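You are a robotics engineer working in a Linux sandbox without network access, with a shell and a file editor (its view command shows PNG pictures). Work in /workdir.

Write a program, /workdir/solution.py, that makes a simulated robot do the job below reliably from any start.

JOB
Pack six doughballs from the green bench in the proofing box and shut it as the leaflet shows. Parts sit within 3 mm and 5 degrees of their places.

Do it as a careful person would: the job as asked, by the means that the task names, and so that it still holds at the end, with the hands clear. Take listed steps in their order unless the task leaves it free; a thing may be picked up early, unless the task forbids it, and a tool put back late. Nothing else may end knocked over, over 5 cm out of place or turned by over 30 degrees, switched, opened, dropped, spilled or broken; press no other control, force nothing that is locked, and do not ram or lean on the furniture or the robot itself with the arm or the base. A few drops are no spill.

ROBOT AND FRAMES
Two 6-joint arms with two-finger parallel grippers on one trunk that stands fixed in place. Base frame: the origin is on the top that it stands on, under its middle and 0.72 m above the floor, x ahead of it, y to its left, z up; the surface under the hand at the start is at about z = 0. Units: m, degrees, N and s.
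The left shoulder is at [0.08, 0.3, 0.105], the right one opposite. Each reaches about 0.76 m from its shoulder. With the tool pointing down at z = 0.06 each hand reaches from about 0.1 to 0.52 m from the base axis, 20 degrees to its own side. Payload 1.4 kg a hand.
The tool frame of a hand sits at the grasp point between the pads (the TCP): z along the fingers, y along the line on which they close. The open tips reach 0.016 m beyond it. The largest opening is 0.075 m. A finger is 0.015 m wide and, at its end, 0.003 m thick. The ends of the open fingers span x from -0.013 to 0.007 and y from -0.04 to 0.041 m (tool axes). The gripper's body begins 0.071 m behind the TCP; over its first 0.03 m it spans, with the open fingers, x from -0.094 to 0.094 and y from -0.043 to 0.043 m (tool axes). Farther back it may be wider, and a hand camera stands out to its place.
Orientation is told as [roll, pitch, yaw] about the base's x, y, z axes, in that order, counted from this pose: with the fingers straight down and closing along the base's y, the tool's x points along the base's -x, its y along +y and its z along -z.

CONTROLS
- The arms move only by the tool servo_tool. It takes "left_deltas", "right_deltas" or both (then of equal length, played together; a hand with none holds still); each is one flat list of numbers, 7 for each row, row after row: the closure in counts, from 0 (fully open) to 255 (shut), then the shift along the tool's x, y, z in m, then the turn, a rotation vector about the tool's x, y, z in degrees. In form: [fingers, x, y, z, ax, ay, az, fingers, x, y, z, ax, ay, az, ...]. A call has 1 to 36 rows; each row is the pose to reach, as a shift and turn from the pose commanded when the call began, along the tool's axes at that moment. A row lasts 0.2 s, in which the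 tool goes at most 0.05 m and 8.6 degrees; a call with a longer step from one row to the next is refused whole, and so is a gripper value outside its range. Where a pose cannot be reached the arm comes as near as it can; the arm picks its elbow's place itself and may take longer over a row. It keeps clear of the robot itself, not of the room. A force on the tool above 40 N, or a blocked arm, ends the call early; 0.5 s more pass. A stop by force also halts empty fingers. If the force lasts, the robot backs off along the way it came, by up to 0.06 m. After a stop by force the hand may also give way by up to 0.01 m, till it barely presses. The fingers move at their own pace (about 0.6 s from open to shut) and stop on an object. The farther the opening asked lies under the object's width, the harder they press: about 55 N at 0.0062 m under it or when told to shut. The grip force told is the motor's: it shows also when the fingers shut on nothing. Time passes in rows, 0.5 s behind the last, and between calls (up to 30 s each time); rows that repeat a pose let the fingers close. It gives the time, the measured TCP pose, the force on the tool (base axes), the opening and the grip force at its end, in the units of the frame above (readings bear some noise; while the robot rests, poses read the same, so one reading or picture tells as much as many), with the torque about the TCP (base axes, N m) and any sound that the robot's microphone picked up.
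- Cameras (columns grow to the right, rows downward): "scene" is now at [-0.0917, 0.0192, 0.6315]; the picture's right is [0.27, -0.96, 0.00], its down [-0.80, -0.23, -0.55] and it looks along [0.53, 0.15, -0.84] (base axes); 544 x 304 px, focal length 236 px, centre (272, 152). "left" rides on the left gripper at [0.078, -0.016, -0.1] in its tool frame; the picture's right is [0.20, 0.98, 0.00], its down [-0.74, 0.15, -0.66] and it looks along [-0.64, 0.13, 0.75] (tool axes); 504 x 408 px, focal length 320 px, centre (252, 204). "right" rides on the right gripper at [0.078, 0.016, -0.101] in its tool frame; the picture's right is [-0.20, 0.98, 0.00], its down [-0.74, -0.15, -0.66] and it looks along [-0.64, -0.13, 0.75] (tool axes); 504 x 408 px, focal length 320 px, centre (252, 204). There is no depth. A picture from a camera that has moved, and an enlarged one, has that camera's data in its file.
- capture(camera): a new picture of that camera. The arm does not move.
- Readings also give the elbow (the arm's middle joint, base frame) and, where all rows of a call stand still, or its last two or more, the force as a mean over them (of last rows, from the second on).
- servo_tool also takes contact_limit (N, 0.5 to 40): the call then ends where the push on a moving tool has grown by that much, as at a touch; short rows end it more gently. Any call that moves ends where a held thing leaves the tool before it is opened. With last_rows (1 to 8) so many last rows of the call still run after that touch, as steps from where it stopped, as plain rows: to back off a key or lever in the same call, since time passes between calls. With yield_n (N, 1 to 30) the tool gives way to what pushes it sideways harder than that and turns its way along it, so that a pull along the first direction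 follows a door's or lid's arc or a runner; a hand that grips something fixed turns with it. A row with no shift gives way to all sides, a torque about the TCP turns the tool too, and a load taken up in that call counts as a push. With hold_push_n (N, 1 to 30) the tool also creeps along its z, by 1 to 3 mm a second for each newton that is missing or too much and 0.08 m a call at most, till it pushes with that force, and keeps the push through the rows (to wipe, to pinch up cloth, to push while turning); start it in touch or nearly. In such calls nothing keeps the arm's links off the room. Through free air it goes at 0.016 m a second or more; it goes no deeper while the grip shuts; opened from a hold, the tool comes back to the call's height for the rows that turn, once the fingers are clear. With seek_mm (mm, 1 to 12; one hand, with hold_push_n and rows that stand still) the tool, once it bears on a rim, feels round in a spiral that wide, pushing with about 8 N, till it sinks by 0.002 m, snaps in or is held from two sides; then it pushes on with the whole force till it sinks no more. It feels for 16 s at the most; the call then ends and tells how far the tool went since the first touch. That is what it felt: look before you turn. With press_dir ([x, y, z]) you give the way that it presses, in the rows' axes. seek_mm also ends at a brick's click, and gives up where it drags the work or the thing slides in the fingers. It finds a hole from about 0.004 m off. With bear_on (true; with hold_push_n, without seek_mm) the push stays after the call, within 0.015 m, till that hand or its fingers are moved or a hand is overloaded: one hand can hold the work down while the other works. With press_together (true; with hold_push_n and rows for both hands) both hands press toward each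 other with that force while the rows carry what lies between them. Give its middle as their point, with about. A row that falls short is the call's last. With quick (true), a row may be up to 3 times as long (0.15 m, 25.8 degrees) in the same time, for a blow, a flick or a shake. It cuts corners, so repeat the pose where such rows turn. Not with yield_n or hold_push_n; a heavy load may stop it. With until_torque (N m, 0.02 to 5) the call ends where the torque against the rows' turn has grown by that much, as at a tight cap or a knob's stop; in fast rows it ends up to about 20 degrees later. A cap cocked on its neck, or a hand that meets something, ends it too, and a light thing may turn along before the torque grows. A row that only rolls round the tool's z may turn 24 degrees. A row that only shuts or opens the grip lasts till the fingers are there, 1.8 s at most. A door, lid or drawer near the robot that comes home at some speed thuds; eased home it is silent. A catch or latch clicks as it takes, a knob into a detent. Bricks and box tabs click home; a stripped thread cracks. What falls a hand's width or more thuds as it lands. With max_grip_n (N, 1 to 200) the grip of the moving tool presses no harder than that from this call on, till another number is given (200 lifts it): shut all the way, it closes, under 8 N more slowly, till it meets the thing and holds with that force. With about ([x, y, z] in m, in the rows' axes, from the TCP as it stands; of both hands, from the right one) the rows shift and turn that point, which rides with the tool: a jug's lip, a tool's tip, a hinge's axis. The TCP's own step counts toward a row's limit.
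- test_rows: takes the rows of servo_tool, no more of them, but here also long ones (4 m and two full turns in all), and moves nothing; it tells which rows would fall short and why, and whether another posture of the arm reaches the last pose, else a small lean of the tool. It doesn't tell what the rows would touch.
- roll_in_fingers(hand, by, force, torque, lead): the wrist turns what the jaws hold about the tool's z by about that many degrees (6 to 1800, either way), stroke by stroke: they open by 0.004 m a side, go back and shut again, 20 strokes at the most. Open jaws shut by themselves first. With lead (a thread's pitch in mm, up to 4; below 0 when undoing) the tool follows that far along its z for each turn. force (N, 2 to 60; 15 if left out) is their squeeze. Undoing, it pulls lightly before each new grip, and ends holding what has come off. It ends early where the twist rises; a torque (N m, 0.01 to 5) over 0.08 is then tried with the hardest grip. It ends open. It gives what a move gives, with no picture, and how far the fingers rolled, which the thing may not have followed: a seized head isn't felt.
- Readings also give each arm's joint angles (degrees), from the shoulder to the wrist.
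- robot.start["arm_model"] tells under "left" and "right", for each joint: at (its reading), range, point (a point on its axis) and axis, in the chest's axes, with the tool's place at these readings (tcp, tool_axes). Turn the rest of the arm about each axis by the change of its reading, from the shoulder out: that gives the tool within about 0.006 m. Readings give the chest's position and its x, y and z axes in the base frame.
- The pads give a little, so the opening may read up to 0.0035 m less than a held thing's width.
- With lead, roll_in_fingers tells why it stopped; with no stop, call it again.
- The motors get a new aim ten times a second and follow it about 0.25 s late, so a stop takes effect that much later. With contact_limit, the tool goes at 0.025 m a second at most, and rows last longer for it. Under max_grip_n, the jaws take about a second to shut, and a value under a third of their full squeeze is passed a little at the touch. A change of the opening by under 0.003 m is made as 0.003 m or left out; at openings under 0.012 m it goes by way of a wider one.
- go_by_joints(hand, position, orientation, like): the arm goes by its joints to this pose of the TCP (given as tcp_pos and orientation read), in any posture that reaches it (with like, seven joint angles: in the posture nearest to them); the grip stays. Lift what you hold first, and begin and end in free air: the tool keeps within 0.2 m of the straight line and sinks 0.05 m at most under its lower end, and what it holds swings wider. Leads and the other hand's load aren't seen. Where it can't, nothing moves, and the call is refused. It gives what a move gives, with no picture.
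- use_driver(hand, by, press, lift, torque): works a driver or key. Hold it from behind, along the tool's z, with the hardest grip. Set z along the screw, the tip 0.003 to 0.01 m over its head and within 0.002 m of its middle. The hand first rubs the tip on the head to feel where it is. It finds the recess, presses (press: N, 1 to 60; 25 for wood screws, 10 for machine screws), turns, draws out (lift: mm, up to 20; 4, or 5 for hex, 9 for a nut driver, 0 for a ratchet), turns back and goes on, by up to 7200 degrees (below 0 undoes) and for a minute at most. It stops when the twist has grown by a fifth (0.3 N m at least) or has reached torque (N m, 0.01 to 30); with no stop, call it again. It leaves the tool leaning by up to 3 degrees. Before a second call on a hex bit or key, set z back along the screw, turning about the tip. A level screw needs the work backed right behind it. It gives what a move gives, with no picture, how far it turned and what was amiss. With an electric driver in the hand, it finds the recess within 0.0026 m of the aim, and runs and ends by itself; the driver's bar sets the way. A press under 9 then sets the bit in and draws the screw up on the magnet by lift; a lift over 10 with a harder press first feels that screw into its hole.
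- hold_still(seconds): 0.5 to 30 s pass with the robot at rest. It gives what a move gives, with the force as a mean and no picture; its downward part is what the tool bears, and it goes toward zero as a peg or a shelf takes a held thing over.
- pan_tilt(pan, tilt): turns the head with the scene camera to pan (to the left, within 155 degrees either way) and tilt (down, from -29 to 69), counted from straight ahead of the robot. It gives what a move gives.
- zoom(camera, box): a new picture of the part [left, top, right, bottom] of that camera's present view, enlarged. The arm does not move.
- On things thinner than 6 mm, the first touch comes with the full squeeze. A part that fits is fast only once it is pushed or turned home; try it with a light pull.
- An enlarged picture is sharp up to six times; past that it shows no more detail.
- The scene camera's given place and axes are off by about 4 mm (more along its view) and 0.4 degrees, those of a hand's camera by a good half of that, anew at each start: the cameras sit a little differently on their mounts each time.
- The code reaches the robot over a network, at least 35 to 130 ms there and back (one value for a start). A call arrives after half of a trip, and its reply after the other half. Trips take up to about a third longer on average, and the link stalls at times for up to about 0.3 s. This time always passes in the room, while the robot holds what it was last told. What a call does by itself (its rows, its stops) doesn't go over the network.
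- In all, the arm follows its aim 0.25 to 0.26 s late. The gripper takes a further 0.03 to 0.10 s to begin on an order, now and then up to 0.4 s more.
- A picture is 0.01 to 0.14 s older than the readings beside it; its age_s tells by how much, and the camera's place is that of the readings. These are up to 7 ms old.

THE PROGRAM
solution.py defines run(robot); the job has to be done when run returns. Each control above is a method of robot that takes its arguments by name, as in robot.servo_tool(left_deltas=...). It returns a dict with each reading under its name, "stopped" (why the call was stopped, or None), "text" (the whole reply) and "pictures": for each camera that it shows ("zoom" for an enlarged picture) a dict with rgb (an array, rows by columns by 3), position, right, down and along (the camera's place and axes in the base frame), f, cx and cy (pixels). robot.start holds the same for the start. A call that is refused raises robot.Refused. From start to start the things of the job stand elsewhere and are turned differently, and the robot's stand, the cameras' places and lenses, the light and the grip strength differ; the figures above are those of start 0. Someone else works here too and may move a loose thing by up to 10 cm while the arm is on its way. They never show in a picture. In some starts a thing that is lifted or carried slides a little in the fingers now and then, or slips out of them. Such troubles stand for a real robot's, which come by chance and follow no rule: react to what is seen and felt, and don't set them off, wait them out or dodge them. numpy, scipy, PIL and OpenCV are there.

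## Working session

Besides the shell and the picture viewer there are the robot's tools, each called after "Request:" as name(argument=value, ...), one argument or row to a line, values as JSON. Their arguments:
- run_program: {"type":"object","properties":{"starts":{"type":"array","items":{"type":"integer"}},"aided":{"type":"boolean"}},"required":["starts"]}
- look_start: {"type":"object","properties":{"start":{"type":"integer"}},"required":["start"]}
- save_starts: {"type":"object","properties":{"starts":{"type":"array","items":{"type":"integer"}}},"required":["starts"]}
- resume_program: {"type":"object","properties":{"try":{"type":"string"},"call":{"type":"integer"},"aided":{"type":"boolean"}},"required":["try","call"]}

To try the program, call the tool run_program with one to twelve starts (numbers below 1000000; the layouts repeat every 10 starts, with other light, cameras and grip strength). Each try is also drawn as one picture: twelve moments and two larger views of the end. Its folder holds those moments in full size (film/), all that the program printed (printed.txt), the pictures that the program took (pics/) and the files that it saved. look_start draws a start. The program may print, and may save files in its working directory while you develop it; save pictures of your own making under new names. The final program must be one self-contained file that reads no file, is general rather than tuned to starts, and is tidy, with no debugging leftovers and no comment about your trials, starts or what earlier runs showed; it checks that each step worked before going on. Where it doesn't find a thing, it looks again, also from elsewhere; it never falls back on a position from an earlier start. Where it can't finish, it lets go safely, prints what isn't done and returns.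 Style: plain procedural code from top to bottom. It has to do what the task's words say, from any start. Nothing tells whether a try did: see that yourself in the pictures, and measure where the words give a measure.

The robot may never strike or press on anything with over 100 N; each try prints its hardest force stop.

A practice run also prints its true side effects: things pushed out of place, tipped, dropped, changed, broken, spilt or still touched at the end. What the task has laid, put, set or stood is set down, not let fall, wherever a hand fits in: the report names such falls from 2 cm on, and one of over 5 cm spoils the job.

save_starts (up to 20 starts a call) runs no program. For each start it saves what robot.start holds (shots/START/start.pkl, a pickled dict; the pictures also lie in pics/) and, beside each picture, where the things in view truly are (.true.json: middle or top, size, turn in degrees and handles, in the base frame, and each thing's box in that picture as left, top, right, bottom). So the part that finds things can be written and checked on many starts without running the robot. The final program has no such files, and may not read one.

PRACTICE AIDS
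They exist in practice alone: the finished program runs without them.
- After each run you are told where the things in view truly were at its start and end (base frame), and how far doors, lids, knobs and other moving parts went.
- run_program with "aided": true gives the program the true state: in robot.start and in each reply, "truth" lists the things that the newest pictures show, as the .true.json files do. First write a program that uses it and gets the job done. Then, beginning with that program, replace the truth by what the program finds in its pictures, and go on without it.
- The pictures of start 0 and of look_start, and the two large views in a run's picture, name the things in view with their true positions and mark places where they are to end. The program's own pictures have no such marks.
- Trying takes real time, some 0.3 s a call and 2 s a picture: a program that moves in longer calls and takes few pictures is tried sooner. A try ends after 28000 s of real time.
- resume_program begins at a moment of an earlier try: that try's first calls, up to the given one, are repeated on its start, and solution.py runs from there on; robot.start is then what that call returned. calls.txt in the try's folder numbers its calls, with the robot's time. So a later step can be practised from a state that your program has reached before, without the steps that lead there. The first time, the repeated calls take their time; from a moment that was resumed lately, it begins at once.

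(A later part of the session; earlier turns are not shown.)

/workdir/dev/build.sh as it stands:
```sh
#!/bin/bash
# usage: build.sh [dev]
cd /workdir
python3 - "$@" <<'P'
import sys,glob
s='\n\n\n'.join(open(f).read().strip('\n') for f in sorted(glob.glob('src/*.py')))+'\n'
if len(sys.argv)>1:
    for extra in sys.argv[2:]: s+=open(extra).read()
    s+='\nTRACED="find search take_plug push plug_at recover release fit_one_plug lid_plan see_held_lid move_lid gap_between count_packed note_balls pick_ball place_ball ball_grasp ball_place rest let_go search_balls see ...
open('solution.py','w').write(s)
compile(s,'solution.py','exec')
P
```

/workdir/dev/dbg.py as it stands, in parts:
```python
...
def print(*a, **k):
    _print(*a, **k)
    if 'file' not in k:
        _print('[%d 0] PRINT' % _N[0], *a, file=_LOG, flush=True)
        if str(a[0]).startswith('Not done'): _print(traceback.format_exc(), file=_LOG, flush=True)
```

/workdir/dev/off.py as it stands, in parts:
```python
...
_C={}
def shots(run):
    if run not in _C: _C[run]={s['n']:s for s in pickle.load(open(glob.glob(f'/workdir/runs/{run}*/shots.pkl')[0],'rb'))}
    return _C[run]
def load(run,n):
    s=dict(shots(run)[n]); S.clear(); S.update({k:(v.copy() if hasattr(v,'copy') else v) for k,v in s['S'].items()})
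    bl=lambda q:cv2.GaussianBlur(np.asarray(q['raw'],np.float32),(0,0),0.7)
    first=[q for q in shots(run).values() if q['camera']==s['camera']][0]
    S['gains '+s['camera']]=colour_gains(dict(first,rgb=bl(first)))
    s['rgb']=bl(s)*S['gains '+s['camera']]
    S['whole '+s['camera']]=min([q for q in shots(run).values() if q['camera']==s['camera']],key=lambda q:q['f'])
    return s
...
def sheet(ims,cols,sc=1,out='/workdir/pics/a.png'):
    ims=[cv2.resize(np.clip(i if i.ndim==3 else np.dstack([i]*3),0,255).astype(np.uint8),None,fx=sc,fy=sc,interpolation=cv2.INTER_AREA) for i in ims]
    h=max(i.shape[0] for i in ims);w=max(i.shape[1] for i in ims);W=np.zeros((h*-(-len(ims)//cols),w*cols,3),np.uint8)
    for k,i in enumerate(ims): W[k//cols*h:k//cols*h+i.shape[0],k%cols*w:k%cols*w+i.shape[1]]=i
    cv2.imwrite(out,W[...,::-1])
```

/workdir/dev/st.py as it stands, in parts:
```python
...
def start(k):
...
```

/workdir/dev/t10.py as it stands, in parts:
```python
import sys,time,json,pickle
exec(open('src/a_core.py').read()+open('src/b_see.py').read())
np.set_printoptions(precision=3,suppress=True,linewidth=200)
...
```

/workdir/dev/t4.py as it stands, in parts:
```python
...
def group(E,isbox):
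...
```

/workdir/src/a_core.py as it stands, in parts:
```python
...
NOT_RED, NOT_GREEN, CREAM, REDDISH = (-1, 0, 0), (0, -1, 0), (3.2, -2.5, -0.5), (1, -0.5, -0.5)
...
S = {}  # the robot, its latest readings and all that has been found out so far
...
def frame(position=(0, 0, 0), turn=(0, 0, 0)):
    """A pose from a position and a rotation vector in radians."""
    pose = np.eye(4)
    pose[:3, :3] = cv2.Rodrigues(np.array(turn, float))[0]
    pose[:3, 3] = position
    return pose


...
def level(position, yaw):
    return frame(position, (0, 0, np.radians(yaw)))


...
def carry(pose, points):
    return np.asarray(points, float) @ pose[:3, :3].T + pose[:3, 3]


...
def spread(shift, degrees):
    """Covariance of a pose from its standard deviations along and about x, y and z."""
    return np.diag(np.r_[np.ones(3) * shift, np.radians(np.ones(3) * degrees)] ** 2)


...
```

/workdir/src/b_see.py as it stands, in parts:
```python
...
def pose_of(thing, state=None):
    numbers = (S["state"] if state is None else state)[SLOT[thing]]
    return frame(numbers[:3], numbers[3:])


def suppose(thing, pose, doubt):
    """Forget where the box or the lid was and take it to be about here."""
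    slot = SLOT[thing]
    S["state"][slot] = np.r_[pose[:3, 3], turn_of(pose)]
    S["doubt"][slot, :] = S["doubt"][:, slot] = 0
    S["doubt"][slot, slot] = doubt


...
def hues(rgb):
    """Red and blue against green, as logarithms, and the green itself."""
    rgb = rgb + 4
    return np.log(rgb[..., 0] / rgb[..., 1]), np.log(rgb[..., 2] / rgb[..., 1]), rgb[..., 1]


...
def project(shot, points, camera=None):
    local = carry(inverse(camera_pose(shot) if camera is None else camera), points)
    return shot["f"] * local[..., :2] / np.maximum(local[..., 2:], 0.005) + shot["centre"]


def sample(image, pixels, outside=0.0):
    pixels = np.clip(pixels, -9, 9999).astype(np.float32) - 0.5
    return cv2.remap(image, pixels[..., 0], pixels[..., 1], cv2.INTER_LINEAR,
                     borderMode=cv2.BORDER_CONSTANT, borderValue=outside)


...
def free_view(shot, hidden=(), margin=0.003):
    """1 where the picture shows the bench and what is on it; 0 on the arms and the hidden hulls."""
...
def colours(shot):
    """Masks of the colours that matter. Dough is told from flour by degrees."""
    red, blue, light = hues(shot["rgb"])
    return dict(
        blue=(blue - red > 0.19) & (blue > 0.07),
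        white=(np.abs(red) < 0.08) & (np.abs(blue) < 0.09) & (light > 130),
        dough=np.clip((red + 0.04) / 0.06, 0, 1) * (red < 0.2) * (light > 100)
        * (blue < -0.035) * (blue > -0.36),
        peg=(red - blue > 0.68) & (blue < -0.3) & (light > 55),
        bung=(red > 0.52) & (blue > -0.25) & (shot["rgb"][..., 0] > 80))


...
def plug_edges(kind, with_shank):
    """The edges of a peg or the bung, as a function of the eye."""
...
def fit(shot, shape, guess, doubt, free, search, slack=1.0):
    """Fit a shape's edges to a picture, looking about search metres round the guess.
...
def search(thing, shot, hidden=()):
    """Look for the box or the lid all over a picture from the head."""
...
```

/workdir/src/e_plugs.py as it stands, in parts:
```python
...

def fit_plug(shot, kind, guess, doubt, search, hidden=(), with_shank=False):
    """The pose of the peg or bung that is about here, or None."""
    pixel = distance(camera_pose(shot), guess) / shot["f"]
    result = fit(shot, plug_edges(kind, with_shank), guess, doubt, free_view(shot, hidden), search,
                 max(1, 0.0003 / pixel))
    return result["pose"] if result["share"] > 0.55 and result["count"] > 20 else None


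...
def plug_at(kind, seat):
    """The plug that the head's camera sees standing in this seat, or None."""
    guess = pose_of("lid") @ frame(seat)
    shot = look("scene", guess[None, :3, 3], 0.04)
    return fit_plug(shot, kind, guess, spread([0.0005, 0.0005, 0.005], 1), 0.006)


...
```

```bash
cd /workdir && cp solution.py dev/good_v1.py && cp -r src dev/src_v1 && cat dev/st.py dev/t36.py && ls runs | grep 1041 && python3 - <<'P'
import cv2,glob,numpy as np,json
vals=[]
for f in glob.glob('shots/*/pics/000_scene.png'):
    im=cv2.imread(f); k=int(f.split('/')[1])
    vals.append(((im.min(2)>=250).mean(),(im.max(2)>=250).mean(),im.mean(),k))
vals.sort(reverse=True)
for v in vals[:10]: print(np.round(v,3))
vals.sort(key=lambda v:v[2])
for v in vals[:6]: print(np.round(v,3))
P
```

```text
exec(open('/workdir/dev/off.py').read())
import os
STARTS=sorted(int(d) for d in os.listdir('/workdir/shots'))
def start(k):
    st=pickle.load(open(f'/workdir/shots/{k}/start.pkl','rb'));S.clear()
    S.update(loose=[],packed=[],fitted=[])
    T=[x for x in json.load(open(f'/workdir/shots/{k}/pics/000_scene.true.json'))['things'] if 'centre' in x]
    for h in HANDS: load_arm(st,h)
    start_filter();take_readings(st)
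    sh={c:as_shot(c,st['pictures'][c]) for c in ('scene','left','right')}
    for c in sh: S['whole '+c]=sh[c]
    return sh,T
exec(open('/workdir/dev/st.py').read())
from multiprocessing import Pool
cv2.setNumThreads(1)
def one(k):
    sh,T=start(k); s=sh['scene']; out=[]
    g=lambda n:[t for t in T if t['name']==n]
    for thing,name in (('box','proofing box'),('lid','proofing box lid')):
        t=g(name)[0]
        if not search(thing,s): out.append(thing+' not found'); continue
        e=np.linalg.norm(pose_of(thing)[:2,3]-t['centre'][:2]); dy=(yaw_of(pose_of(thing))-t['yaw'])%180-90
        if e>0.012 or abs(dy)>2.5: out.append(f'{thing} off {e:.3f} {dy:.1f}')
    for kind,name in (('peg','locking peg'),('bung','vent bung')):
        P=plug_spots(s,kind); tr=np.array([t['centre'][:2] for t in g(name)])
        hit=[[i for i,p in enumerate(P) if np.linalg.norm(p[:2,3]-c)<0.012] for c in tr]
        if not all(hit) or len(P)>len(tr): out.append(f'{kind} {hit} of {len(P)} {[p[:2,3].round(2).tolist() for p in P[len(tr):]]}')
    tr=np.array([t['centre'][:2] for t in g('doughball')])
    B=find_balls(s); good=sum(np.linalg.norm(tr-b[:2,3],axis=1).min()<0.02 for b in B)
    if good<2 or len(B)>good: out.append(f'balls {good} of {len(B)} {[b[:2,3].round(2).tolist() for b in B if np.linalg.norm(tr-b[:2,3],axis=1).min()>=0.02]}')
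    if ball_spots(s,free_view(s,box_hulls(s)),True): out.append('false packed')
    for h in HANDS:
        if not measure_fingers(sh[h]): out.append(h+' fingers')
    if not measure_thing(sh['left'],'box',search=0.02): out.append('left box')
    if not measure_thing(sh['right'],'lid',search=0.02): out.append('right lid')
    return k,out
if __name__=='__main__':
    with Pool(8) as p:
        for k,o in p.imap(one,STARTS):
            if o: print(k,o)
038_start1041
[1.9200e-01 2.9400e-01 1.8111e+02 1.0410e+03]
[2.80000e-02 3.60000e-02 1.19443e+02 1.15200e+03]
[1.70000e-02 6.50000e-02 1.30159e+02 1.13700e+03]
[1.20000e-02 7.70000e-02 1.31098e+02 1.12800e+03]
[1.00000e-02 1.50000e-02 1.17874e+02 1.06700e+03]
[9.00000e-03 4.30000e-02 1.19258e+02 1.15900e+03]
[7.00000e-03 1.40000e-02 1.20614e+02 1.01000e+03]
[5.00000e-03 1.20000e-02 1.21745e+02 6.00000e+00]
[5.00000e-03 2.60000e-02 1.09747e+02 1.06200e+03]
[4.00000e-03 9.00000e-03 1.13055e+02 1.12700e+03]
[   0.       0.      83.773 1083.   ]
[   0.       0.      86.295 1120.   ]
[   0.       0.      86.655 1157.   ]
[   0.       0.      88.244 1151.   ]
[   0.      0.     89.03 1141.  ]
[   0.       0.      89.054 1064.   ]
```

```bash
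cd /workdir && python3 - <<'P'
import cv2,numpy as np
ims=[cv2.resize(cv2.imread(f'shots/{k}/pics/000_scene.png'),None,fx=1.4,fy=1.4) for k in (1041,1137,1128,1083)]
cv2.imwrite('pics/a.png',np.vstack([np.hstack(ims[:2]),np.hstack(ims[2:])]))
import glob
for cam in ('left','right'):
    vals=[]
    for f in glob.glob(f'shots/*/pics/000_{cam}.png'):
        im=cv2.imread(f); k=int(f.split('/')[1])
        vals.append(((im.min(2)>=250).mean(),(im.max(2)>=250).mean(),im.mean(),k))
    vals.sort(key=lambda v:-v[1])
    print(cam,[tuple(np.round(v,2).tolist()) for v in vals[:6]])
    vals.sort(key=lambda v:v[2])
    print(cam,[tuple(np.round(v,2).tolist()) for v in vals[:4]],[tuple(np.round(v,2).tolist()) for v in vals[-4:]])
P
cat dev/off.py; ls runs/038_start1041/pics | head -20
```

```text
left [(0.0, 0.01, 124.22, 1001.0), (0.0, 0.01, 125.09, 1026.0), (0.0, 0.01, 121.45, 1051.0), (0.0, 0.0, 102.47, 1053.0), (0.0, 0.0, 95.14, 1131.0), (0.0, 0.0, 103.01, 1115.0)]
left [(0.0, 0.0, 76.64, 1043.0), (0.0, 0.0, 78.26, 1031.0), (0.0, 0.0, 78.85, 1027.0), (0.0, 0.0, 79.59, 1146.0)] [(0.0, 0.0, 121.99, 1009.0), (0.0, 0.0, 122.24, 1077.0), (0.0, 0.01, 124.22, 1001.0), (0.0, 0.01, 125.09, 1026.0)]
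right [(0.01, 0.24, 141.57, 1077.0), (0.0, 0.2, 138.93, 1029.0), (0.0, 0.18, 130.65, 1073.0), (0.0, 0.03, 132.99, 1082.0), (0.0, 0.03, 119.9, 1153.0), (0.0, 0.02, 120.31, 1050.0)]
right [(0.0, 0.0, 76.96, 1048.0), (0.0, 0.0, 81.22, 1148.0), (0.0, 0.0, 81.76, 1123.0), (0.0, 0.0, 81.93, 1151.0)] [(0.0, 0.03, 132.99, 1082.0), (0.0, 0.01, 136.05, 1125.0), (0.0, 0.2, 138.93, 1029.0), (0.01, 0.24, 141.57, 1077.0)]
import sys,time,json,pickle,glob
exec('\n'.join(open(f).read() for f in sorted(glob.glob('/workdir/src/*.py'))))
np.set_printoptions(precision=4,suppress=True,linewidth=220)
def show(T):
    return 'None' if T is None else '(%.4f %.4f %.4f yaw %.1f tilt %.1f)' % (*T[:3, 3], yaw_of(T), tilt_of(T))
_C={}
def shots(run):
    if run not in _C: _C[run]={s['n']:s for s in pickle.load(open(glob.glob(f'/workdir/runs/{run}*/shots.pkl')[0],'rb'))}
    return _C[run]
def load(run,n):
    s=dict(shots(run)[n]); S.clear(); S.update({k:(v.copy() if hasattr(v,'copy') else v) for k,v in s['S'].items()})
    bl=lambda q:cv2.GaussianBlur(np.asarray(q['raw'],np.float32),(0,0),0.7)
    first=[q for q in shots(run).values() if q['camera']==s['camera']][0]
    S['gains '+s['camera']]=colour_gains(dict(first,rgb=bl(first)))
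    s['rgb']=bl(s)*S['gains '+s['camera']]
    S['whole '+s['camera']]=min([q for q in shots(run).values() if q['camera']==s['camera']],key=lambda q:q['f'])
    return s
def draw(im,shot,shape,pose,col=(0,255,0)):
    cam=camera_pose(shot); e=shape(carry(inverse(pose),cam[:3,3]))
    for p in project(shot,carry(pose,e[:,:3])):
        cv2.circle(im,tuple(np.clip((p-0.5)*16,-1e5,1e5).astype(int)),12,col,-1,cv2.LINE_AA,4)
def sheet(ims,cols,sc=1,out='/workdir/pics/a.png'):
    ims=[cv2.resize(np.clip(i if i.ndim==3 else np.dstack([i]*3),0,255).astype(np.uint8),None,fx=sc,fy=sc,interpolation=cv2.INTER_AREA) for i in ims]
    h=max(i.shape[0] for i in ims);w=max(i.shape[1] for i in ims);W=np.zeros((h*-(-len(ims)//cols),w*cols,3),np.uint8)
    for k,i in enumerate(ims): W[k//cols*h:k//cols*h+i.shape[0],k%cols*w:k%cols*w+i.shape[1]]=i
    cv2.imwrite(out,W[...,::-1])
000_left.json
000_left.png
000_right.json
000_right.png
000_scene.json
000_scene.png
002_left.json
002_left.png
003_right.json
003_right.png
004_scene.json
004_scene.png
006_scene.json
006_scene.png
008_scene.json
008_scene.png
010_scene.json
010_scene.png
012_scene.json
012_scene.png
```

View /workdir/pics/a.png

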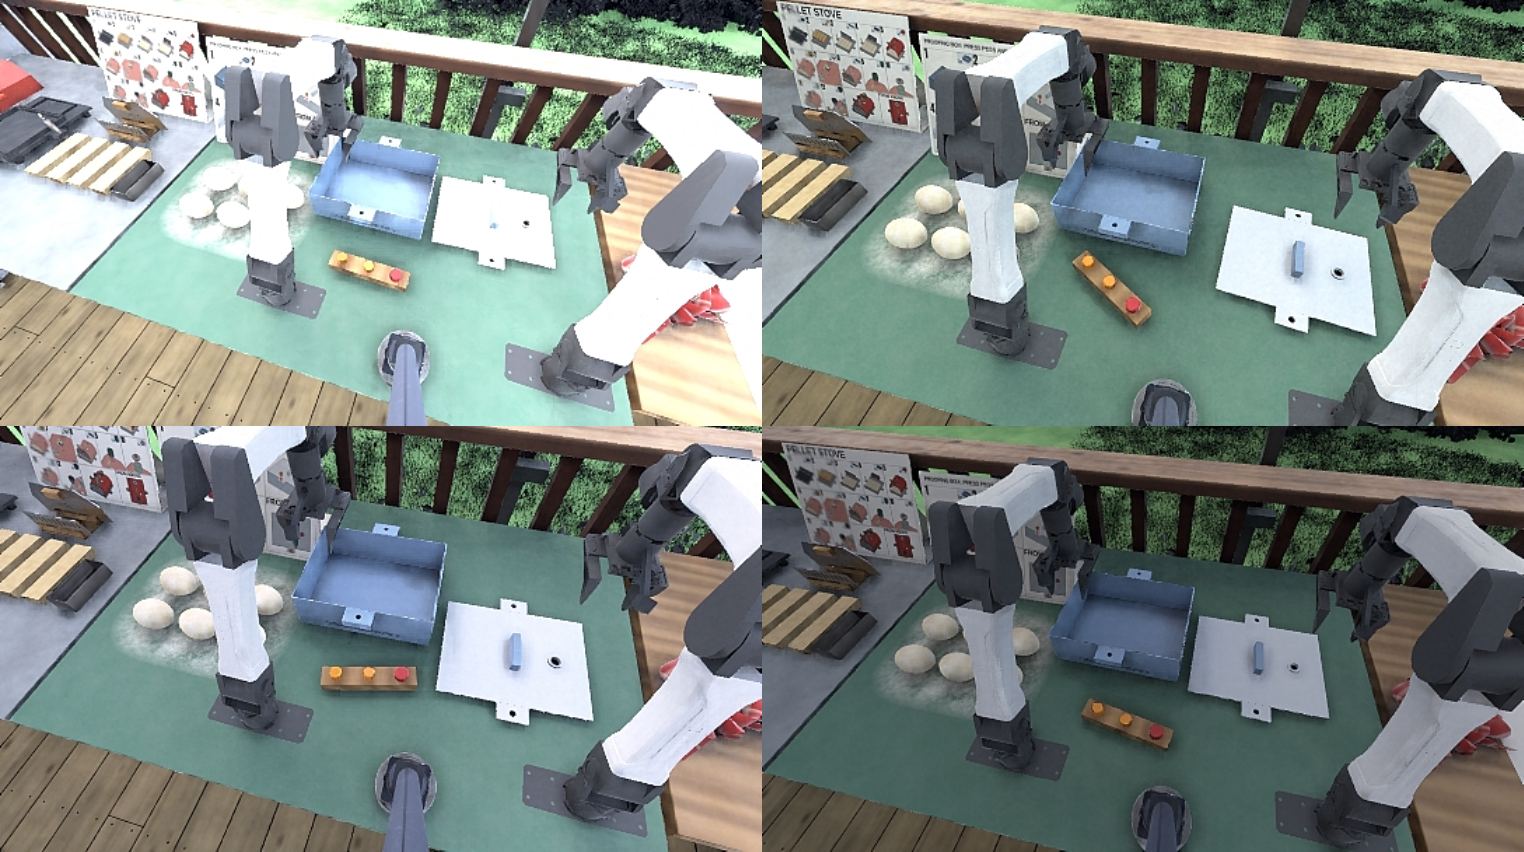

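```bash
cd /workdir && cat > dev/t50.py <<'P'
exec(open('/workdir/dev/st.py').read())
sh,T=start(1041); s=sh['scene']
print(S['gains scene'])
raw=s['rgb']/S['gains scene']
g=lambda n:[t for t in T if t['name']==n]
b=g('proofing box')[0]; box=level((*b['centre'][:2],0),b['yaw']+90)
for x in (0.08,0.04,0,-0.04):
    print([sample(raw,project(s,carry(box,[(x,y,0.004)]))[None])[0,0].round().astype(int).tolist() for y in (0.12,0.06,0,-0.06,-0.12)])
for t in g('doughball'):
    print('ball',[sample(raw,project(s,np.array([t['centre']]))[None]+d)[0,0].round().astype(int).tolist() for d in ((0,0),(0,5),(0,-5),(7,0))])
m=colours(s)
sheet([raw]+[255.*m[k] for k in m],2,1.4)
suppose('box',box,spread([.01,.01,.0002],[.03,.03,3]))
print(fit(s,box_edges,box,spread([.01,.01,.003],[.5,.5,3]),free_view(s),0.01)['share'])
l=g('proofing box lid')[0]; lid=level((*l['centre'][:2],0.013),l['yaw']+90)
print(fit(s,lid_edges,lid,spread([.01,.01,.003],[.5,.5,3]),free_view(s),0.01)['share'])
P
python3 dev/t50.py
```

```text
[1.0099 1.     0.9443]
[[141, 173, 223], [171, 207, 251], [169, 203, 250], [174, 207, 247], [144, 163, 197]]
[[179, 219, 255], [202, 244, 255], [210, 250, 255], [216, 254, 255], [192, 222, 254]]
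[[177, 218, 254], [202, 245, 254], [213, 253, 254], [219, 255, 255], [202, 234, 255]]
[[164, 197, 234], [202, 237, 251], [213, 245, 251], [221, 249, 252], [202, 233, 253]]
ball [[255, 255, 255], [255, 255, 255], [255, 255, 255], [255, 255, 255]]
ball [[255, 255, 254], [255, 254, 248], [255, 255, 255], [255, 255, 255]]
ball [[255, 255, 255], [247, 247, 247], [255, 255, 255], [255, 255, 255]]
ball [[255, 255, 255], [254, 254, 244], [254, 255, 254], [254, 255, 254]]
ball [[255, 255, 255], [255, 254, 254], [255, 255, 255], [255, 254, 249]]
0.7389380530973452
0.9280575539568345
```

View /workdir/pics/a.png

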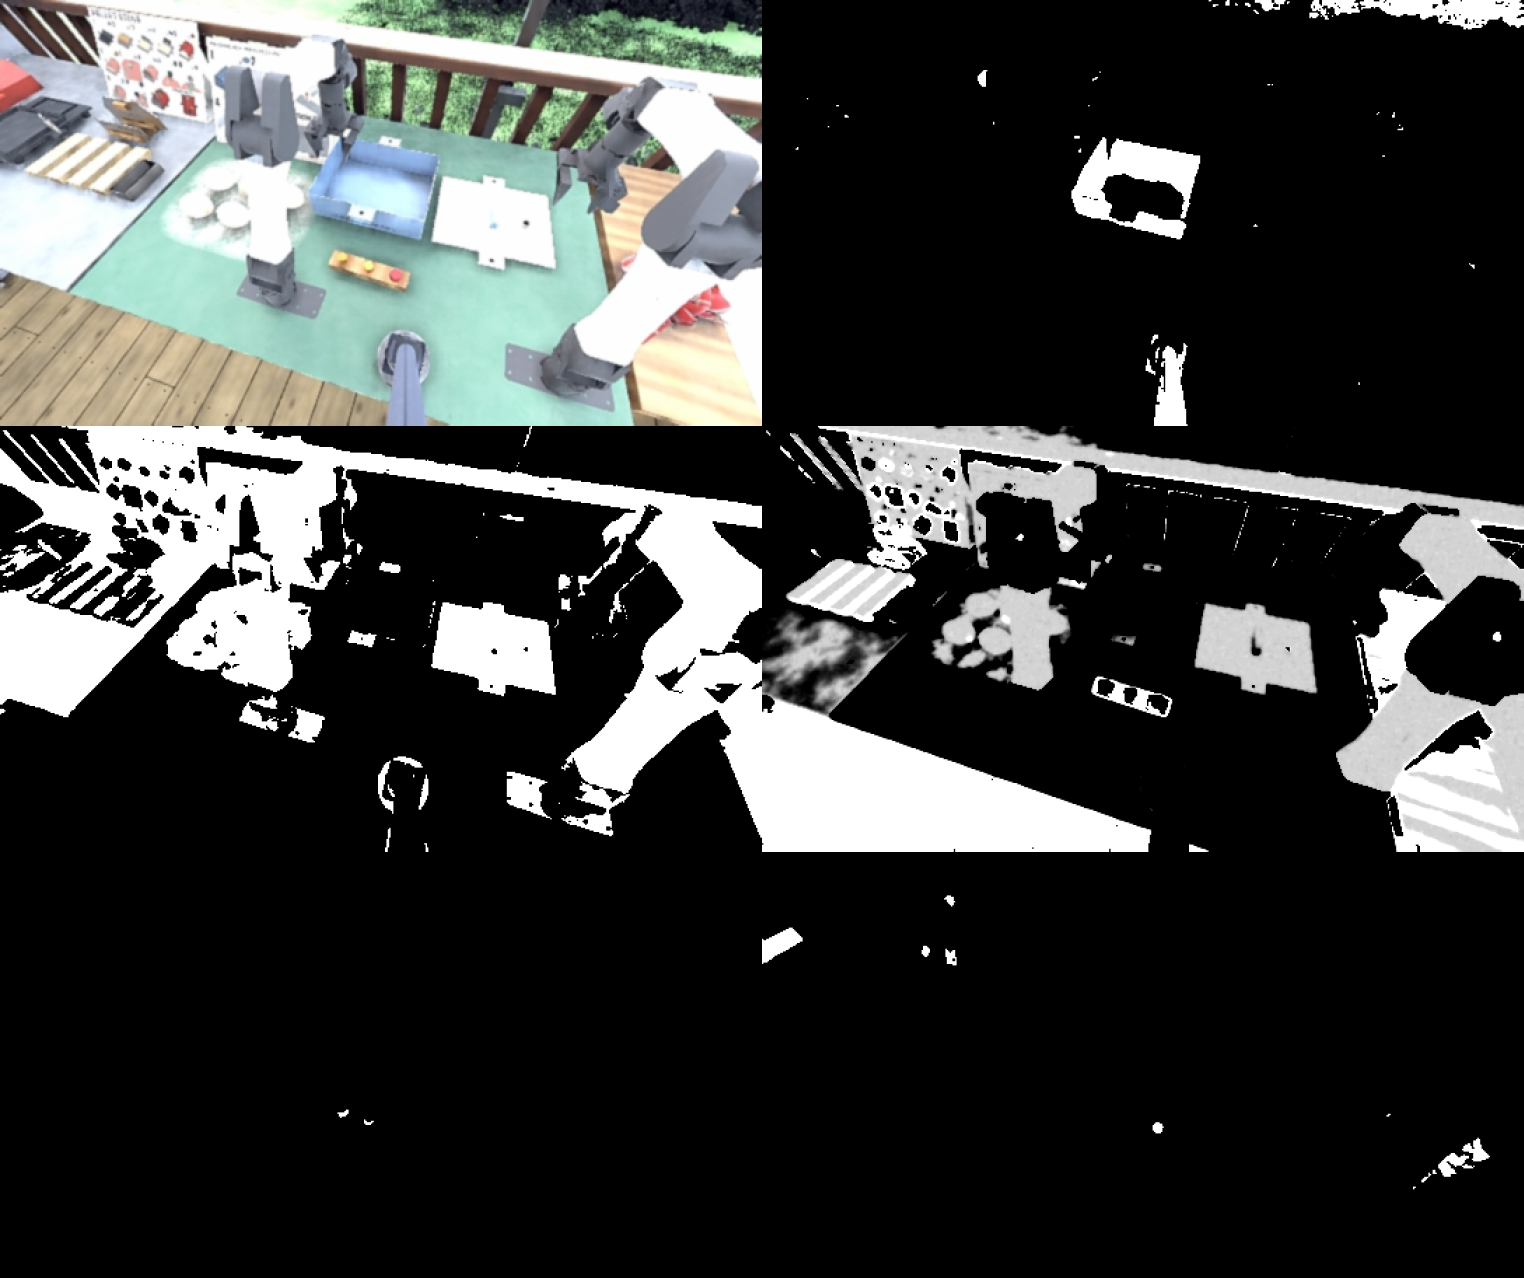

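```bash
cd /workdir && python3 dev/t36.py > /tmp/before.txt; python3 - <<'P'
def rep(f,a,b):
    s=open(f).read(); assert s.count(a)==1,(f,a,s.count(a)); open(f,'w').write(s.replace(a,b))
B='src/b_see.py'
rep(B,'''    """Masks of the colours that matter. Dough is told from flour by degrees."""
    red, blue, light = hues(shot["rgb"])
    return dict(
        blue=(blue - red > 0.19) & (blue > 0.07),
        white=(np.abs(red) < 0.08) & (np.abs(blue) < 0.09) & (light > 130),
        dough=np.clip((red + 0.04) / 0.06, 0, 1) * (red < 0.2) * (light > 100)
        * (blue < -0.035) * (blue > -0.36),
''','''    """Masks of the colours that matter. In glare a hue is lost; the channels that clip tell it."""
    red, blue, light = hues(shot["rgb"])
    clipped = shot["rgb"] > 248 * S["gains " + shot["camera"]]
    cream = np.clip((red + 0.04) / 0.06, 0, 1) * (red < 0.2) * (light > 100) * (blue < -0.035)
    return dict(
        blue=(blue - red > 0.19) & (blue > 0.07) | clipped[..., 2] & (red < -0.12),
        white=(np.abs(red) < 0.08) & (np.abs(blue) < 0.09) & (light > 130) | clipped.all(2),
        dough=np.maximum(cream, clipped[..., :2].all(2)) * (blue > -0.36),
''')
P
python3 dev/t36.py > /tmp/after.txt; wc -l /tmp/before.txt /tmp/after.txt; diff /tmp/before.txt /tmp/after.txt | cut -c1-220; dev/build.sh dev
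```

```text
 110 /tmp/before.txt
 110 /tmp/after.txt
 220 total
39c39
< 1041 ['box not found', 'peg [[], []] of 0 []', 'balls 1 of 3 [[0.48, -0.48], [0.11, -0.46]]', 'left box']
---
> 1041 ['peg [[], []] of 0 []', 'balls 1 of 2 [[0.06, -0.45]]']
```

Request:
run_program(
  starts=[1041],
)

```text
start 1041: the program ran to its end; ended at 382 s after 307 calls; force stops 0; side effects: none; picture: runs/045_start1041/film.png
truly, at the start (base frame, m): proofing box top [0.4, 0.17, 0.004], turned -90.0 degrees; doughball middle [0.307, 0.51, 0.027]; doughball middle [0.209, 0.512, 0.028]; doughball middle [0.307, 0.624, 0.028]; doughball middle [0.307, 0.398, 0.028]; doughball middle [0.209, 0.624, 0.028]; proofing box middle [0.4, 0.17, 0.045], turned -90.0 degrees; proofing box lid middle [0.405, -0.155, 0.019], turned -88.0 degrees; vent bung middle [0.161, 0.056, 0.029], turned 178.0 degrees; locking peg middle [0.165, 0.186, 0.027], turned 178.0 degrees; locking peg middle [0.163, 0.121, 0.027], turned 178.0 degrees; proofing leaflet middle [0.564, 0.54, 0.133], turned -90.0 degrees; red towel middle [0.299, -0.548, 0.022], its own corners [[0.256, -0.653, 0.026], [0.387, -0.613, 0.003], [0.309, -0.586, 0.06], [0.2, -0.44, 0.003]], 19% lying open; peg block middle [0.163, 0.121, 0.013], turned 178.0 degrees; filler stopper middle [0.475, -0.535, -0.158], turned 180.0 degrees; basil pot middle [0.575, -0.54, -0.122], turned -90.0 degrees
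truly, at the end (base frame, m): proofing box middle [0.4, 0.17, 0.045], turned -90.0 degrees; proofing box lid middle [0.4, 0.17, 0.101], turned -90.0 degrees; vent bung middle [0.4, 0.085, 0.102], turned -149.0 degrees; locking peg middle [0.267, 0.17, 0.095], turned 162.0 degrees; locking peg middle [0.533, 0.17, 0.095], turned -147.0 degrees; red towel middle [0.299, -0.548, 0.022], its own corners [[0.256, -0.653, 0.026], [0.387, -0.613, 0.003], [0.309, -0.586, 0.06], [0.2, -0.44, 0.003]], 19% lying open; peg block middle [0.165, 0.121, 0.013], turned 178.0 degrees; proofing leaflet middle [0.564, 0.54, 0.133], turned -90.0 degrees; fire grate middle [0.243, 0.852, 0.018], turned 0.0 degrees
trying again, as no peg is to be seen
Done: six doughballs are in the box; lid, pegs and bung are home.
```

```bash
cd /workdir && cat dev/lg.sh; grep -n -E "search_plugs|find_plugs|fit_one_plug|recover|Trouble|no peg" runs/045_start1041/log.txt | cut -c1-200 | head -50; head -30 dev/dbg.py
```

```text
#!/bin/bash
# usage: lg.sh run from to  -> compact log
R=$(ls -d /workdir/runs/$1* | head -1)
awk -F'[][ ]' -v a=${2:-0} -v b=${3:-9999} '/^\[/{n=$2} n>=a && n<=b' $R/log.txt | grep -v "^\[[0-9 .]*\] > \|None (cpu" | sed -E "s/servo_tool //; s/, / /g; s/\{'left_mean force.*(, |.)'right_mean force': \[[^]]*\]/{/; s/; the commanded pose is now the measured one//g; s/ sd \[.*//; s/  +/ /g; s/\(cpu.*//; s/_edges//; s/\b0\././g" | cut -c1-${W:-170}
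441:[192 254.3] > fit_one_plug peg [0.133 0.    0.   ]
449:[195 255.8] > search_plugs peg
450:[195 255.8] > find_plugs scene
453:[198 255.8] < find_plugs [[bung, (0.1618 0.0546 0.0259 yaw -0.0 tilt 0.0)]] (cpu 0.2)
455:[199 261.2] > find_plugs left
459:[203 261.2] < find_plugs [[peg, (0.1658 0.1835 0.0263 yaw -0.0 tilt 0.2)], [peg, (0.1640 0.1178 0.0261 yaw 0.0 tilt 0.1)], [bung, (0.1621 0.0518 0.0261 yaw 0.0 tilt 0.2)]] (cpu 0.2)
460:[203 261.2] < search_plugs [[peg, (0.1658 0.1835 0.0263 yaw -0.0 tilt 0.2)], [peg, (0.1640 0.1178 0.0261 yaw 0.0 tilt 0.1)], [bung, (0.1621 0.0518 0.0261 yaw 0.0 tilt 0.2)]] (cpu 0.4)
507:[231 295.4] < fit_one_plug None (cpu 1.7)
508:[231 295.4] > fit_one_plug peg [-0.133  0.     0.   ]
516:[234 296.8] > search_plugs peg
517:[234 296.8] > find_plugs scene
520:[237 296.8] < find_plugs [[bung, (0.1629 0.0551 0.0258 yaw -0.0 tilt 0.1)]] (cpu 0.2)
522:[238 302.2] > find_plugs left
525:[241 302.2] < find_plugs [[peg, (0.1658 0.1844 0.0263 yaw -0.0 tilt 0.3)], [bung, (0.1618 0.0526 0.0260 yaw 0.0 tilt 0.3)]] (cpu 0.2)
526:[241 302.2] < search_plugs [[peg, (0.1658 0.1844 0.0263 yaw -0.0 tilt 0.3)], [bung, (0.1618 0.0526 0.0260 yaw 0.0 tilt 0.3)]] (cpu 0.4)
568:[263 329.3] > search_plugs peg
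569:[263 329.3] > find_plugs scene
571:[265 329.3] < find_plugs [[bung, (0.1634 0.0551 0.0258 yaw -0.0 tilt 0.1)]] (cpu 0.1)
573:[266 334.7] > find_plugs left
575:[268 334.7] < find_plugs [[bung, (0.1621 0.0548 0.0254 yaw 0.0 tilt 0.2)]] (cpu 0.1)
577:[269 337.4] > find_plugs left
578:[270 337.4] < find_plugs [] (cpu 0.1)
580:[271 342.5] > find_plugs scene
582:[273 342.5] < find_plugs [[bung, (0.1634 0.0551 0.0259 yaw -0.0 tilt 0.0)]] (cpu 0.1)
583:[273 342.5] < search_plugs RAISED Trouble('no peg is to be seen')
584:[273 342.5] > recover left
585:[273 0] PRINT trying again, as no peg is to be seen
592:[275 345.0] < recover None (cpu 0.0)
600:[278 348.0] < fit_one_plug None (cpu 1.8)
601:[278 348.0] > fit_one_plug bung [ 0.    -0.085  0.004]
609:[281 349.5] > search_plugs bung
610:[281 349.5] > find_plugs scene
612:[283 349.5] < find_plugs [[bung, (0.1634 0.0551 0.0258 yaw -0.0 tilt 0.1)]] (cpu 0.1)
613:[283 349.5] < search_plugs [[bung, (0.1634 0.0551 0.0258 yaw -0.0 tilt 0.1)]] (cpu 0.1)
657:[307 381.9] < fit_one_plug None (cpu 0.9)


# ======== development aids (not part of the final program)
import os, pickle, traceback, time as _time
_LOG = open('log.txt', 'w'); _SHOTS = []; _N = [0]
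np.set_printoptions(precision=4, suppress=True, linewidth=220)
def log(*a):
    print('[%d %.1f]' % (_N[0], S.get('reply', {}).get('clock', 0)), *a, file=_LOG, flush=True)
def show(T):
    return 'None' if T is None else '(%.4f %.4f %.4f yaw %.1f tilt %.1f)' % (*T[:3, 3], yaw_of(T), tilt_of(T))
class _Spy:
    def __init__(s, r): s._r = r; s.start = r.start; s.Refused = r.Refused
    def __getattr__(s, name):
        f = getattr(s._r, name)
        def g(**kw):
            _N[0] += 1
            r = f(**kw)
            for t in r.get('truth') or []:
                if 'centre' in t: S.setdefault('truth', {}).setdefault(t['name'], None)
            if r.get('truth'): S['last truth'] = r['truth']
            if name in ('capture', 'zoom'): return r
            if name == 'test_rows':
                if 'every' not in r['text']: log('  test', r['text'][:200])
                return r
            h = 'right' if 'right_deltas' in kw else 'left'
            extra = {k: v for k, v in r.items() if k not in s.start and 'allow' not in k and k != 'truth'}
            opts = {k: v for k, v in kw.items() if 'deltas' not in k}
            log(' ', name, h, len(kw.get(h + '_deltas', [])) // 7, opts or '', r.get(h + '_tcp_pos'), r.get(h + '_orientation'), 'F', r.get(h + '_contact_force'), 'w', r.get(h + '_grip_width'), r.get(h + '_gripper_force'), r['stopped'] or '', extra or '')
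            return r
        return g
```

```bash
cd /workdir && W=170 dev/lg.sh 045_start1041 255 278 | head -60; cat > dev/t51.py <<'P'
exec(open('/workdir/dev/off.py').read())
R='045_start1041'; ims=[]
for n in (262,263,277,278):
    if n in shots(R):
        s=load(R,n); ims.append(s['raw'].copy()); print(n,s['camera'],s['f'])
sheet(ims,2,1)
P
python3 dev/t51.py
```

```text
[255 315.0] fit left f530 edges (.2701 .1688 .1288 yaw -32.2 tilt .9) n 46 share 1.00 step [ 3. -.4 -1.5 -.8 -.4 .1]
[255 315.0] fit left f530 lid (.3999 .1696 .0960 yaw .2 tilt .4) n 118 share .94 step [ .3 -.2 1.3 -.1 .2 .1]
[256 315.0] left 1 [.259 .1652 .144] [-2.2 -16.6 -32.8] F [1.6 -1.5 1.1] w .0211 51.9 
[257 316.0] fit left f576 edges (.2662 .1698 .1205 yaw -32.8 tilt 1.0) n 49 share 1.00 step [ .6 .2 -.1 .1 1. -. ]
[257 316.0] fit left f576 lid (.3995 .1691 .0950 yaw .0 tilt .3) n 107 share .93 step [-.3 -.8 -. -. .1 -.1]
[257 316.0] aimed [-.196 .6087 26.2125] tilt .9 in hand [-.9628 1.7464 22.1866]
[258 316.0] left 12 {'hold_push_n': 25 'press_dir': [.25321914962408476 -.004330521330924136 .9673992499731732] 'seek_mm': 4} [.2616 .1636 .1143] [-1.8 -17.5 -32.7] F [-2
[258 322.4] < push True 
[258 322.4] < press_plug True 
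[259 322.4] left 3 [.2635 .1664 .1141] [-.8 -17.4 -32.9] F [1.1 -.3 10.7] w .039 .1 {}
[260 323.9] left 3 [.2635 .164 .145] [-1.5 -17.1 -32.9] F [-.1 .8 -2.4] w .0391 .0 
[261 325.1] left 18 [.2081 .4594 .1465] [-2.2 -1.7 45.3] F [.3 1.2 .4] w .0391 .1 
[262 329.3] fit scene f710 lid (.3990 .1697 .0950 yaw .4 tilt .5) n 334 share .76 step [-.8 -.2 -. -. -.1 .2]
[263 329.3] fit scene f1184 edges (.2662 .1689 .0961 yaw .3 tilt .5) n 38 share .54 step [ .1 -. 2. -.1 -.1 -. ]
[265 329.3] fit scene f1184 edges (.1634 .0551 .0258 yaw -.0 tilt .1) n 66 share .94 step [ 3.4 2.7 -.2 -. -. -. ]
[265 329.3] < find_plugs [[bung (.1634 .0551 .0258 yaw -.0 tilt .1)]] 
[266 329.3] left 20 [.1588 .1652 .1767] [-2.9 -7.2 -49.7] F [-.6 .0 -1.0] w .0391 .0 
[268 334.7] fit left f1920 edges (.1621 .0548 .0254 yaw .0 tilt .2) n 69 share .99 step [ 2.1 -3.2 -.6 .2 .1 . ]
[268 334.7] < find_plugs [[bung (.1621 .0548 .0254 yaw .0 tilt .2)]] 
[269 334.7] left 9 [.2258 .2855 .177] [-2.2 -6.6 -4.8] F [.0 .0 -1.3] w .0391 .1 
[270 337.4] < find_plugs [] 
[271 337.4] left 21 [.0201 .4772 .175] [-2.5 -7.1 100.7] F [-.7 1.2 1.1] w .0391 .2 
[273 342.5] fit scene f1187 edges (.1634 .0551 .0259 yaw -.0 tilt .0) n 61 share .87 step [ 3.4 -.1 -.1 -. -. -. ]
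[273 342.5] < find_plugs [[bung (.1634 .0551 .0259 yaw -.0 tilt .0)]] 
[273 342.5] < search_plugs RAISED Trouble('no peg is to be seen')
[273 0] PRINT trying again as no peg is to be seen
[274 342.5] left 3 [.0201 .4773 .175] [-2.4 -7.1 100.5] F [-.2 .0 .2] w .0571 .1 {}
[275 344.2] left 1 [.0201 .4774 .1806] [-2.4 -7.2 100.5] F [-.1 -1.6 -2.0] w .0571 .2 
[276 345.0] left 12 [.2113 .4597 .1454] [-2.8 -1.8 45.2] F [-.6 .7 .7] w .0571 .0 
[277 348.0] fit scene f710 lid (.3990 .1697 .0950 yaw .4 tilt .5) n 335 share .76 step [-.1 . . -. -. .1]
[278 348.0] fit scene f1184 edges (.2661 .1688 .0964 yaw .4 tilt .5) n 39 share .56 step [ .1 . 2.3 -.1 -.1 -. ]
[278 348.0] < plug_at (.2661 .1688 .0964 yaw .4 tilt .5) 
262 scene 710.7
263 scene 1184.5
277 scene 710.7
278 scene 1184.5
```

View /workdir/pics/a.png

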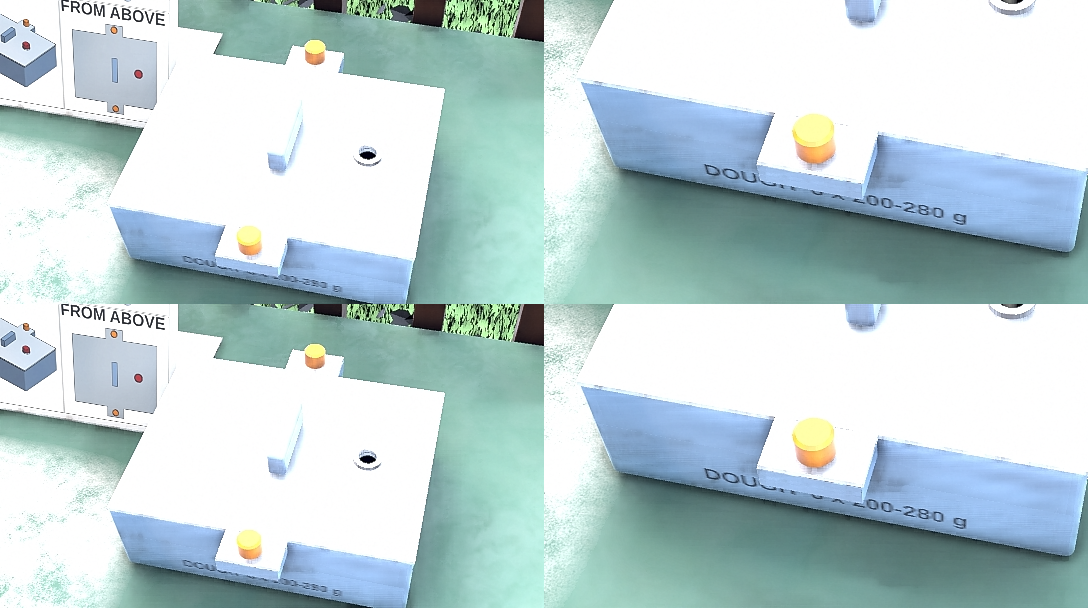

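```bash
cd /workdir && python3 - <<'P'
import glob,re
import numpy as np
emp,full=[],[]
for f in glob.glob('runs/0[2-4]*/log.txt'):
    L=open(f).read().split('\n')
    for i,l in enumerate(L):
        if '< plug_at' in l:
            m=re.search(r'share ([0-9.]+)',L[i-1])
            if m: (emp if 'None' in l else full).append(float(m.group(1)))
print(len(emp),np.sort(emp)[-12:]); print(len(full),np.sort(full)[:12],np.median(full))
P
```

```text
75 [0.33 0.33 0.34 0.34 0.36 0.36 0.39 0.41 0.43 0.43 0.44 0.54]
54 [0.56 0.79 0.87 0.93 0.93 0.94 0.94 0.96 0.96 0.96 0.97 0.97] 0.99
```

```bash
cd /workdir && cat > dev/t52.py <<'P'
exec(open('/workdir/dev/off.py').read())
import re,os
emp,full=[],[]
for f in sorted(glob.glob('/workdir/runs/0[2-4]*/log.txt')):
    R=f.split('/')[-2]
    if not os.path.exists(f.replace('log.txt','shots.pkl')): continue
    L=open(f).read().split('\n'); seat=None
    for i,l in enumerate(L):
        m=re.search(r'> plug_at (\w+) \[(.*)\]',l)
        if m: kind,seat=m.group(1),np.array(m.group(2).split(),float)
        if '< plug_at' in l and seat is not None:
            n=int(l[1:].split()[0])
            try: s=load(R,n)
            except Exception as e: continue
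            g=pose_of('lid')@frame(seat)
            v=sample(s['rgb'],project(s,carry(g,[[(0,0,0.012)]])))[0,0]@REDDISH
            (emp if 'None' in l else full).append((round(float(v)),R[:13],kind))
    _C.clear()
print(len(emp),sorted(emp)[-5:]); print(len(full),sorted(full)[:5])
P
python3 dev/t52.py
```

```text
66 [(4, '029_start29', 'peg'), (4, '039_start1004', 'peg'), (4, '041_start1119', 'peg'), (8, '045_start1041', 'peg'), (51, '045_start1041', 'peg')]
49 [(51, '045_start1041', 'peg'), (58, '045_start1041', 'peg'), (87, '029_start22', 'peg'), (92, '039_start26', 'peg'), (93, '029_start22', 'peg')]
```

```bash
cd /workdir && python3 - <<'P'
def rep(f,a,b):
    s=open(f).read(); assert s.count(a)==1,(f,a,s.count(a)); open(f,'w').write(s.replace(a,b))
E='src/e_plugs.py'
rep(E,'def fit_plug(shot, kind, guess, doubt, search, hidden=(), with_shank=False):','def fit_plug(shot, kind, guess, doubt, search, with_shank=False, share=0.55):')
rep(E,'''    result = fit(shot, plug_edges(kind, with_shank), guess, doubt, free_view(shot, hidden), search,
                 max(1, 0.0003 / pixel))
    return result["pose"] if result["share"] > 0.55 and result["count"] > 20 else None
''','''    result = fit(shot, plug_edges(kind, with_shank), guess, doubt, free_view(shot), search,
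                 max(1, 0.0003 / pixel))
    return result["pose"] if result["share"] > share and result["count"] > 20 else None
''')
rep(E,'''    return fit_plug(shot, kind, guess, spread([0.0005, 0.0005, 0.005], 1), 0.006)
''','''    if sample(shot["rgb"], project(shot, carry(guess, [[(0, 0, 0.012)]])))[0, 0] @ REDDISH < 25:
        return None
    return fit_plug(shot, kind, guess, spread([0.0005, 0.0005, 0.005], 1), 0.006, share=0.4)
''')
P
grep -n "fit_plug(" src/*.py; dev/build.sh; awk 'length>100{print FILENAME": "FNR": "length}' src/*.py
```

```text
src/e_plugs.py:24:def fit_plug(shot, kind, guess, doubt, search, with_shank=False, share=0.55):
src/e_plugs.py:47:            pose = fit_plug(shot, kind, guess, spread([0.005, 0.005, 0.001], 0.5), 0.006)
src/e_plugs.py:134:        plug = fit_plug(shot, kind, plug, spread([doubt, doubt, 0.002], 0.7), 1.5 * doubt)
src/e_plugs.py:149:        plug = fit_plug(shot, kind, held("left"), spread(shift, turn), 2 * shift, with_shank=True)
src/e_plugs.py:207:    return fit_plug(shot, kind, guess, spread([0.0005, 0.0005, 0.005], 1), 0.006, share=0.4)
```

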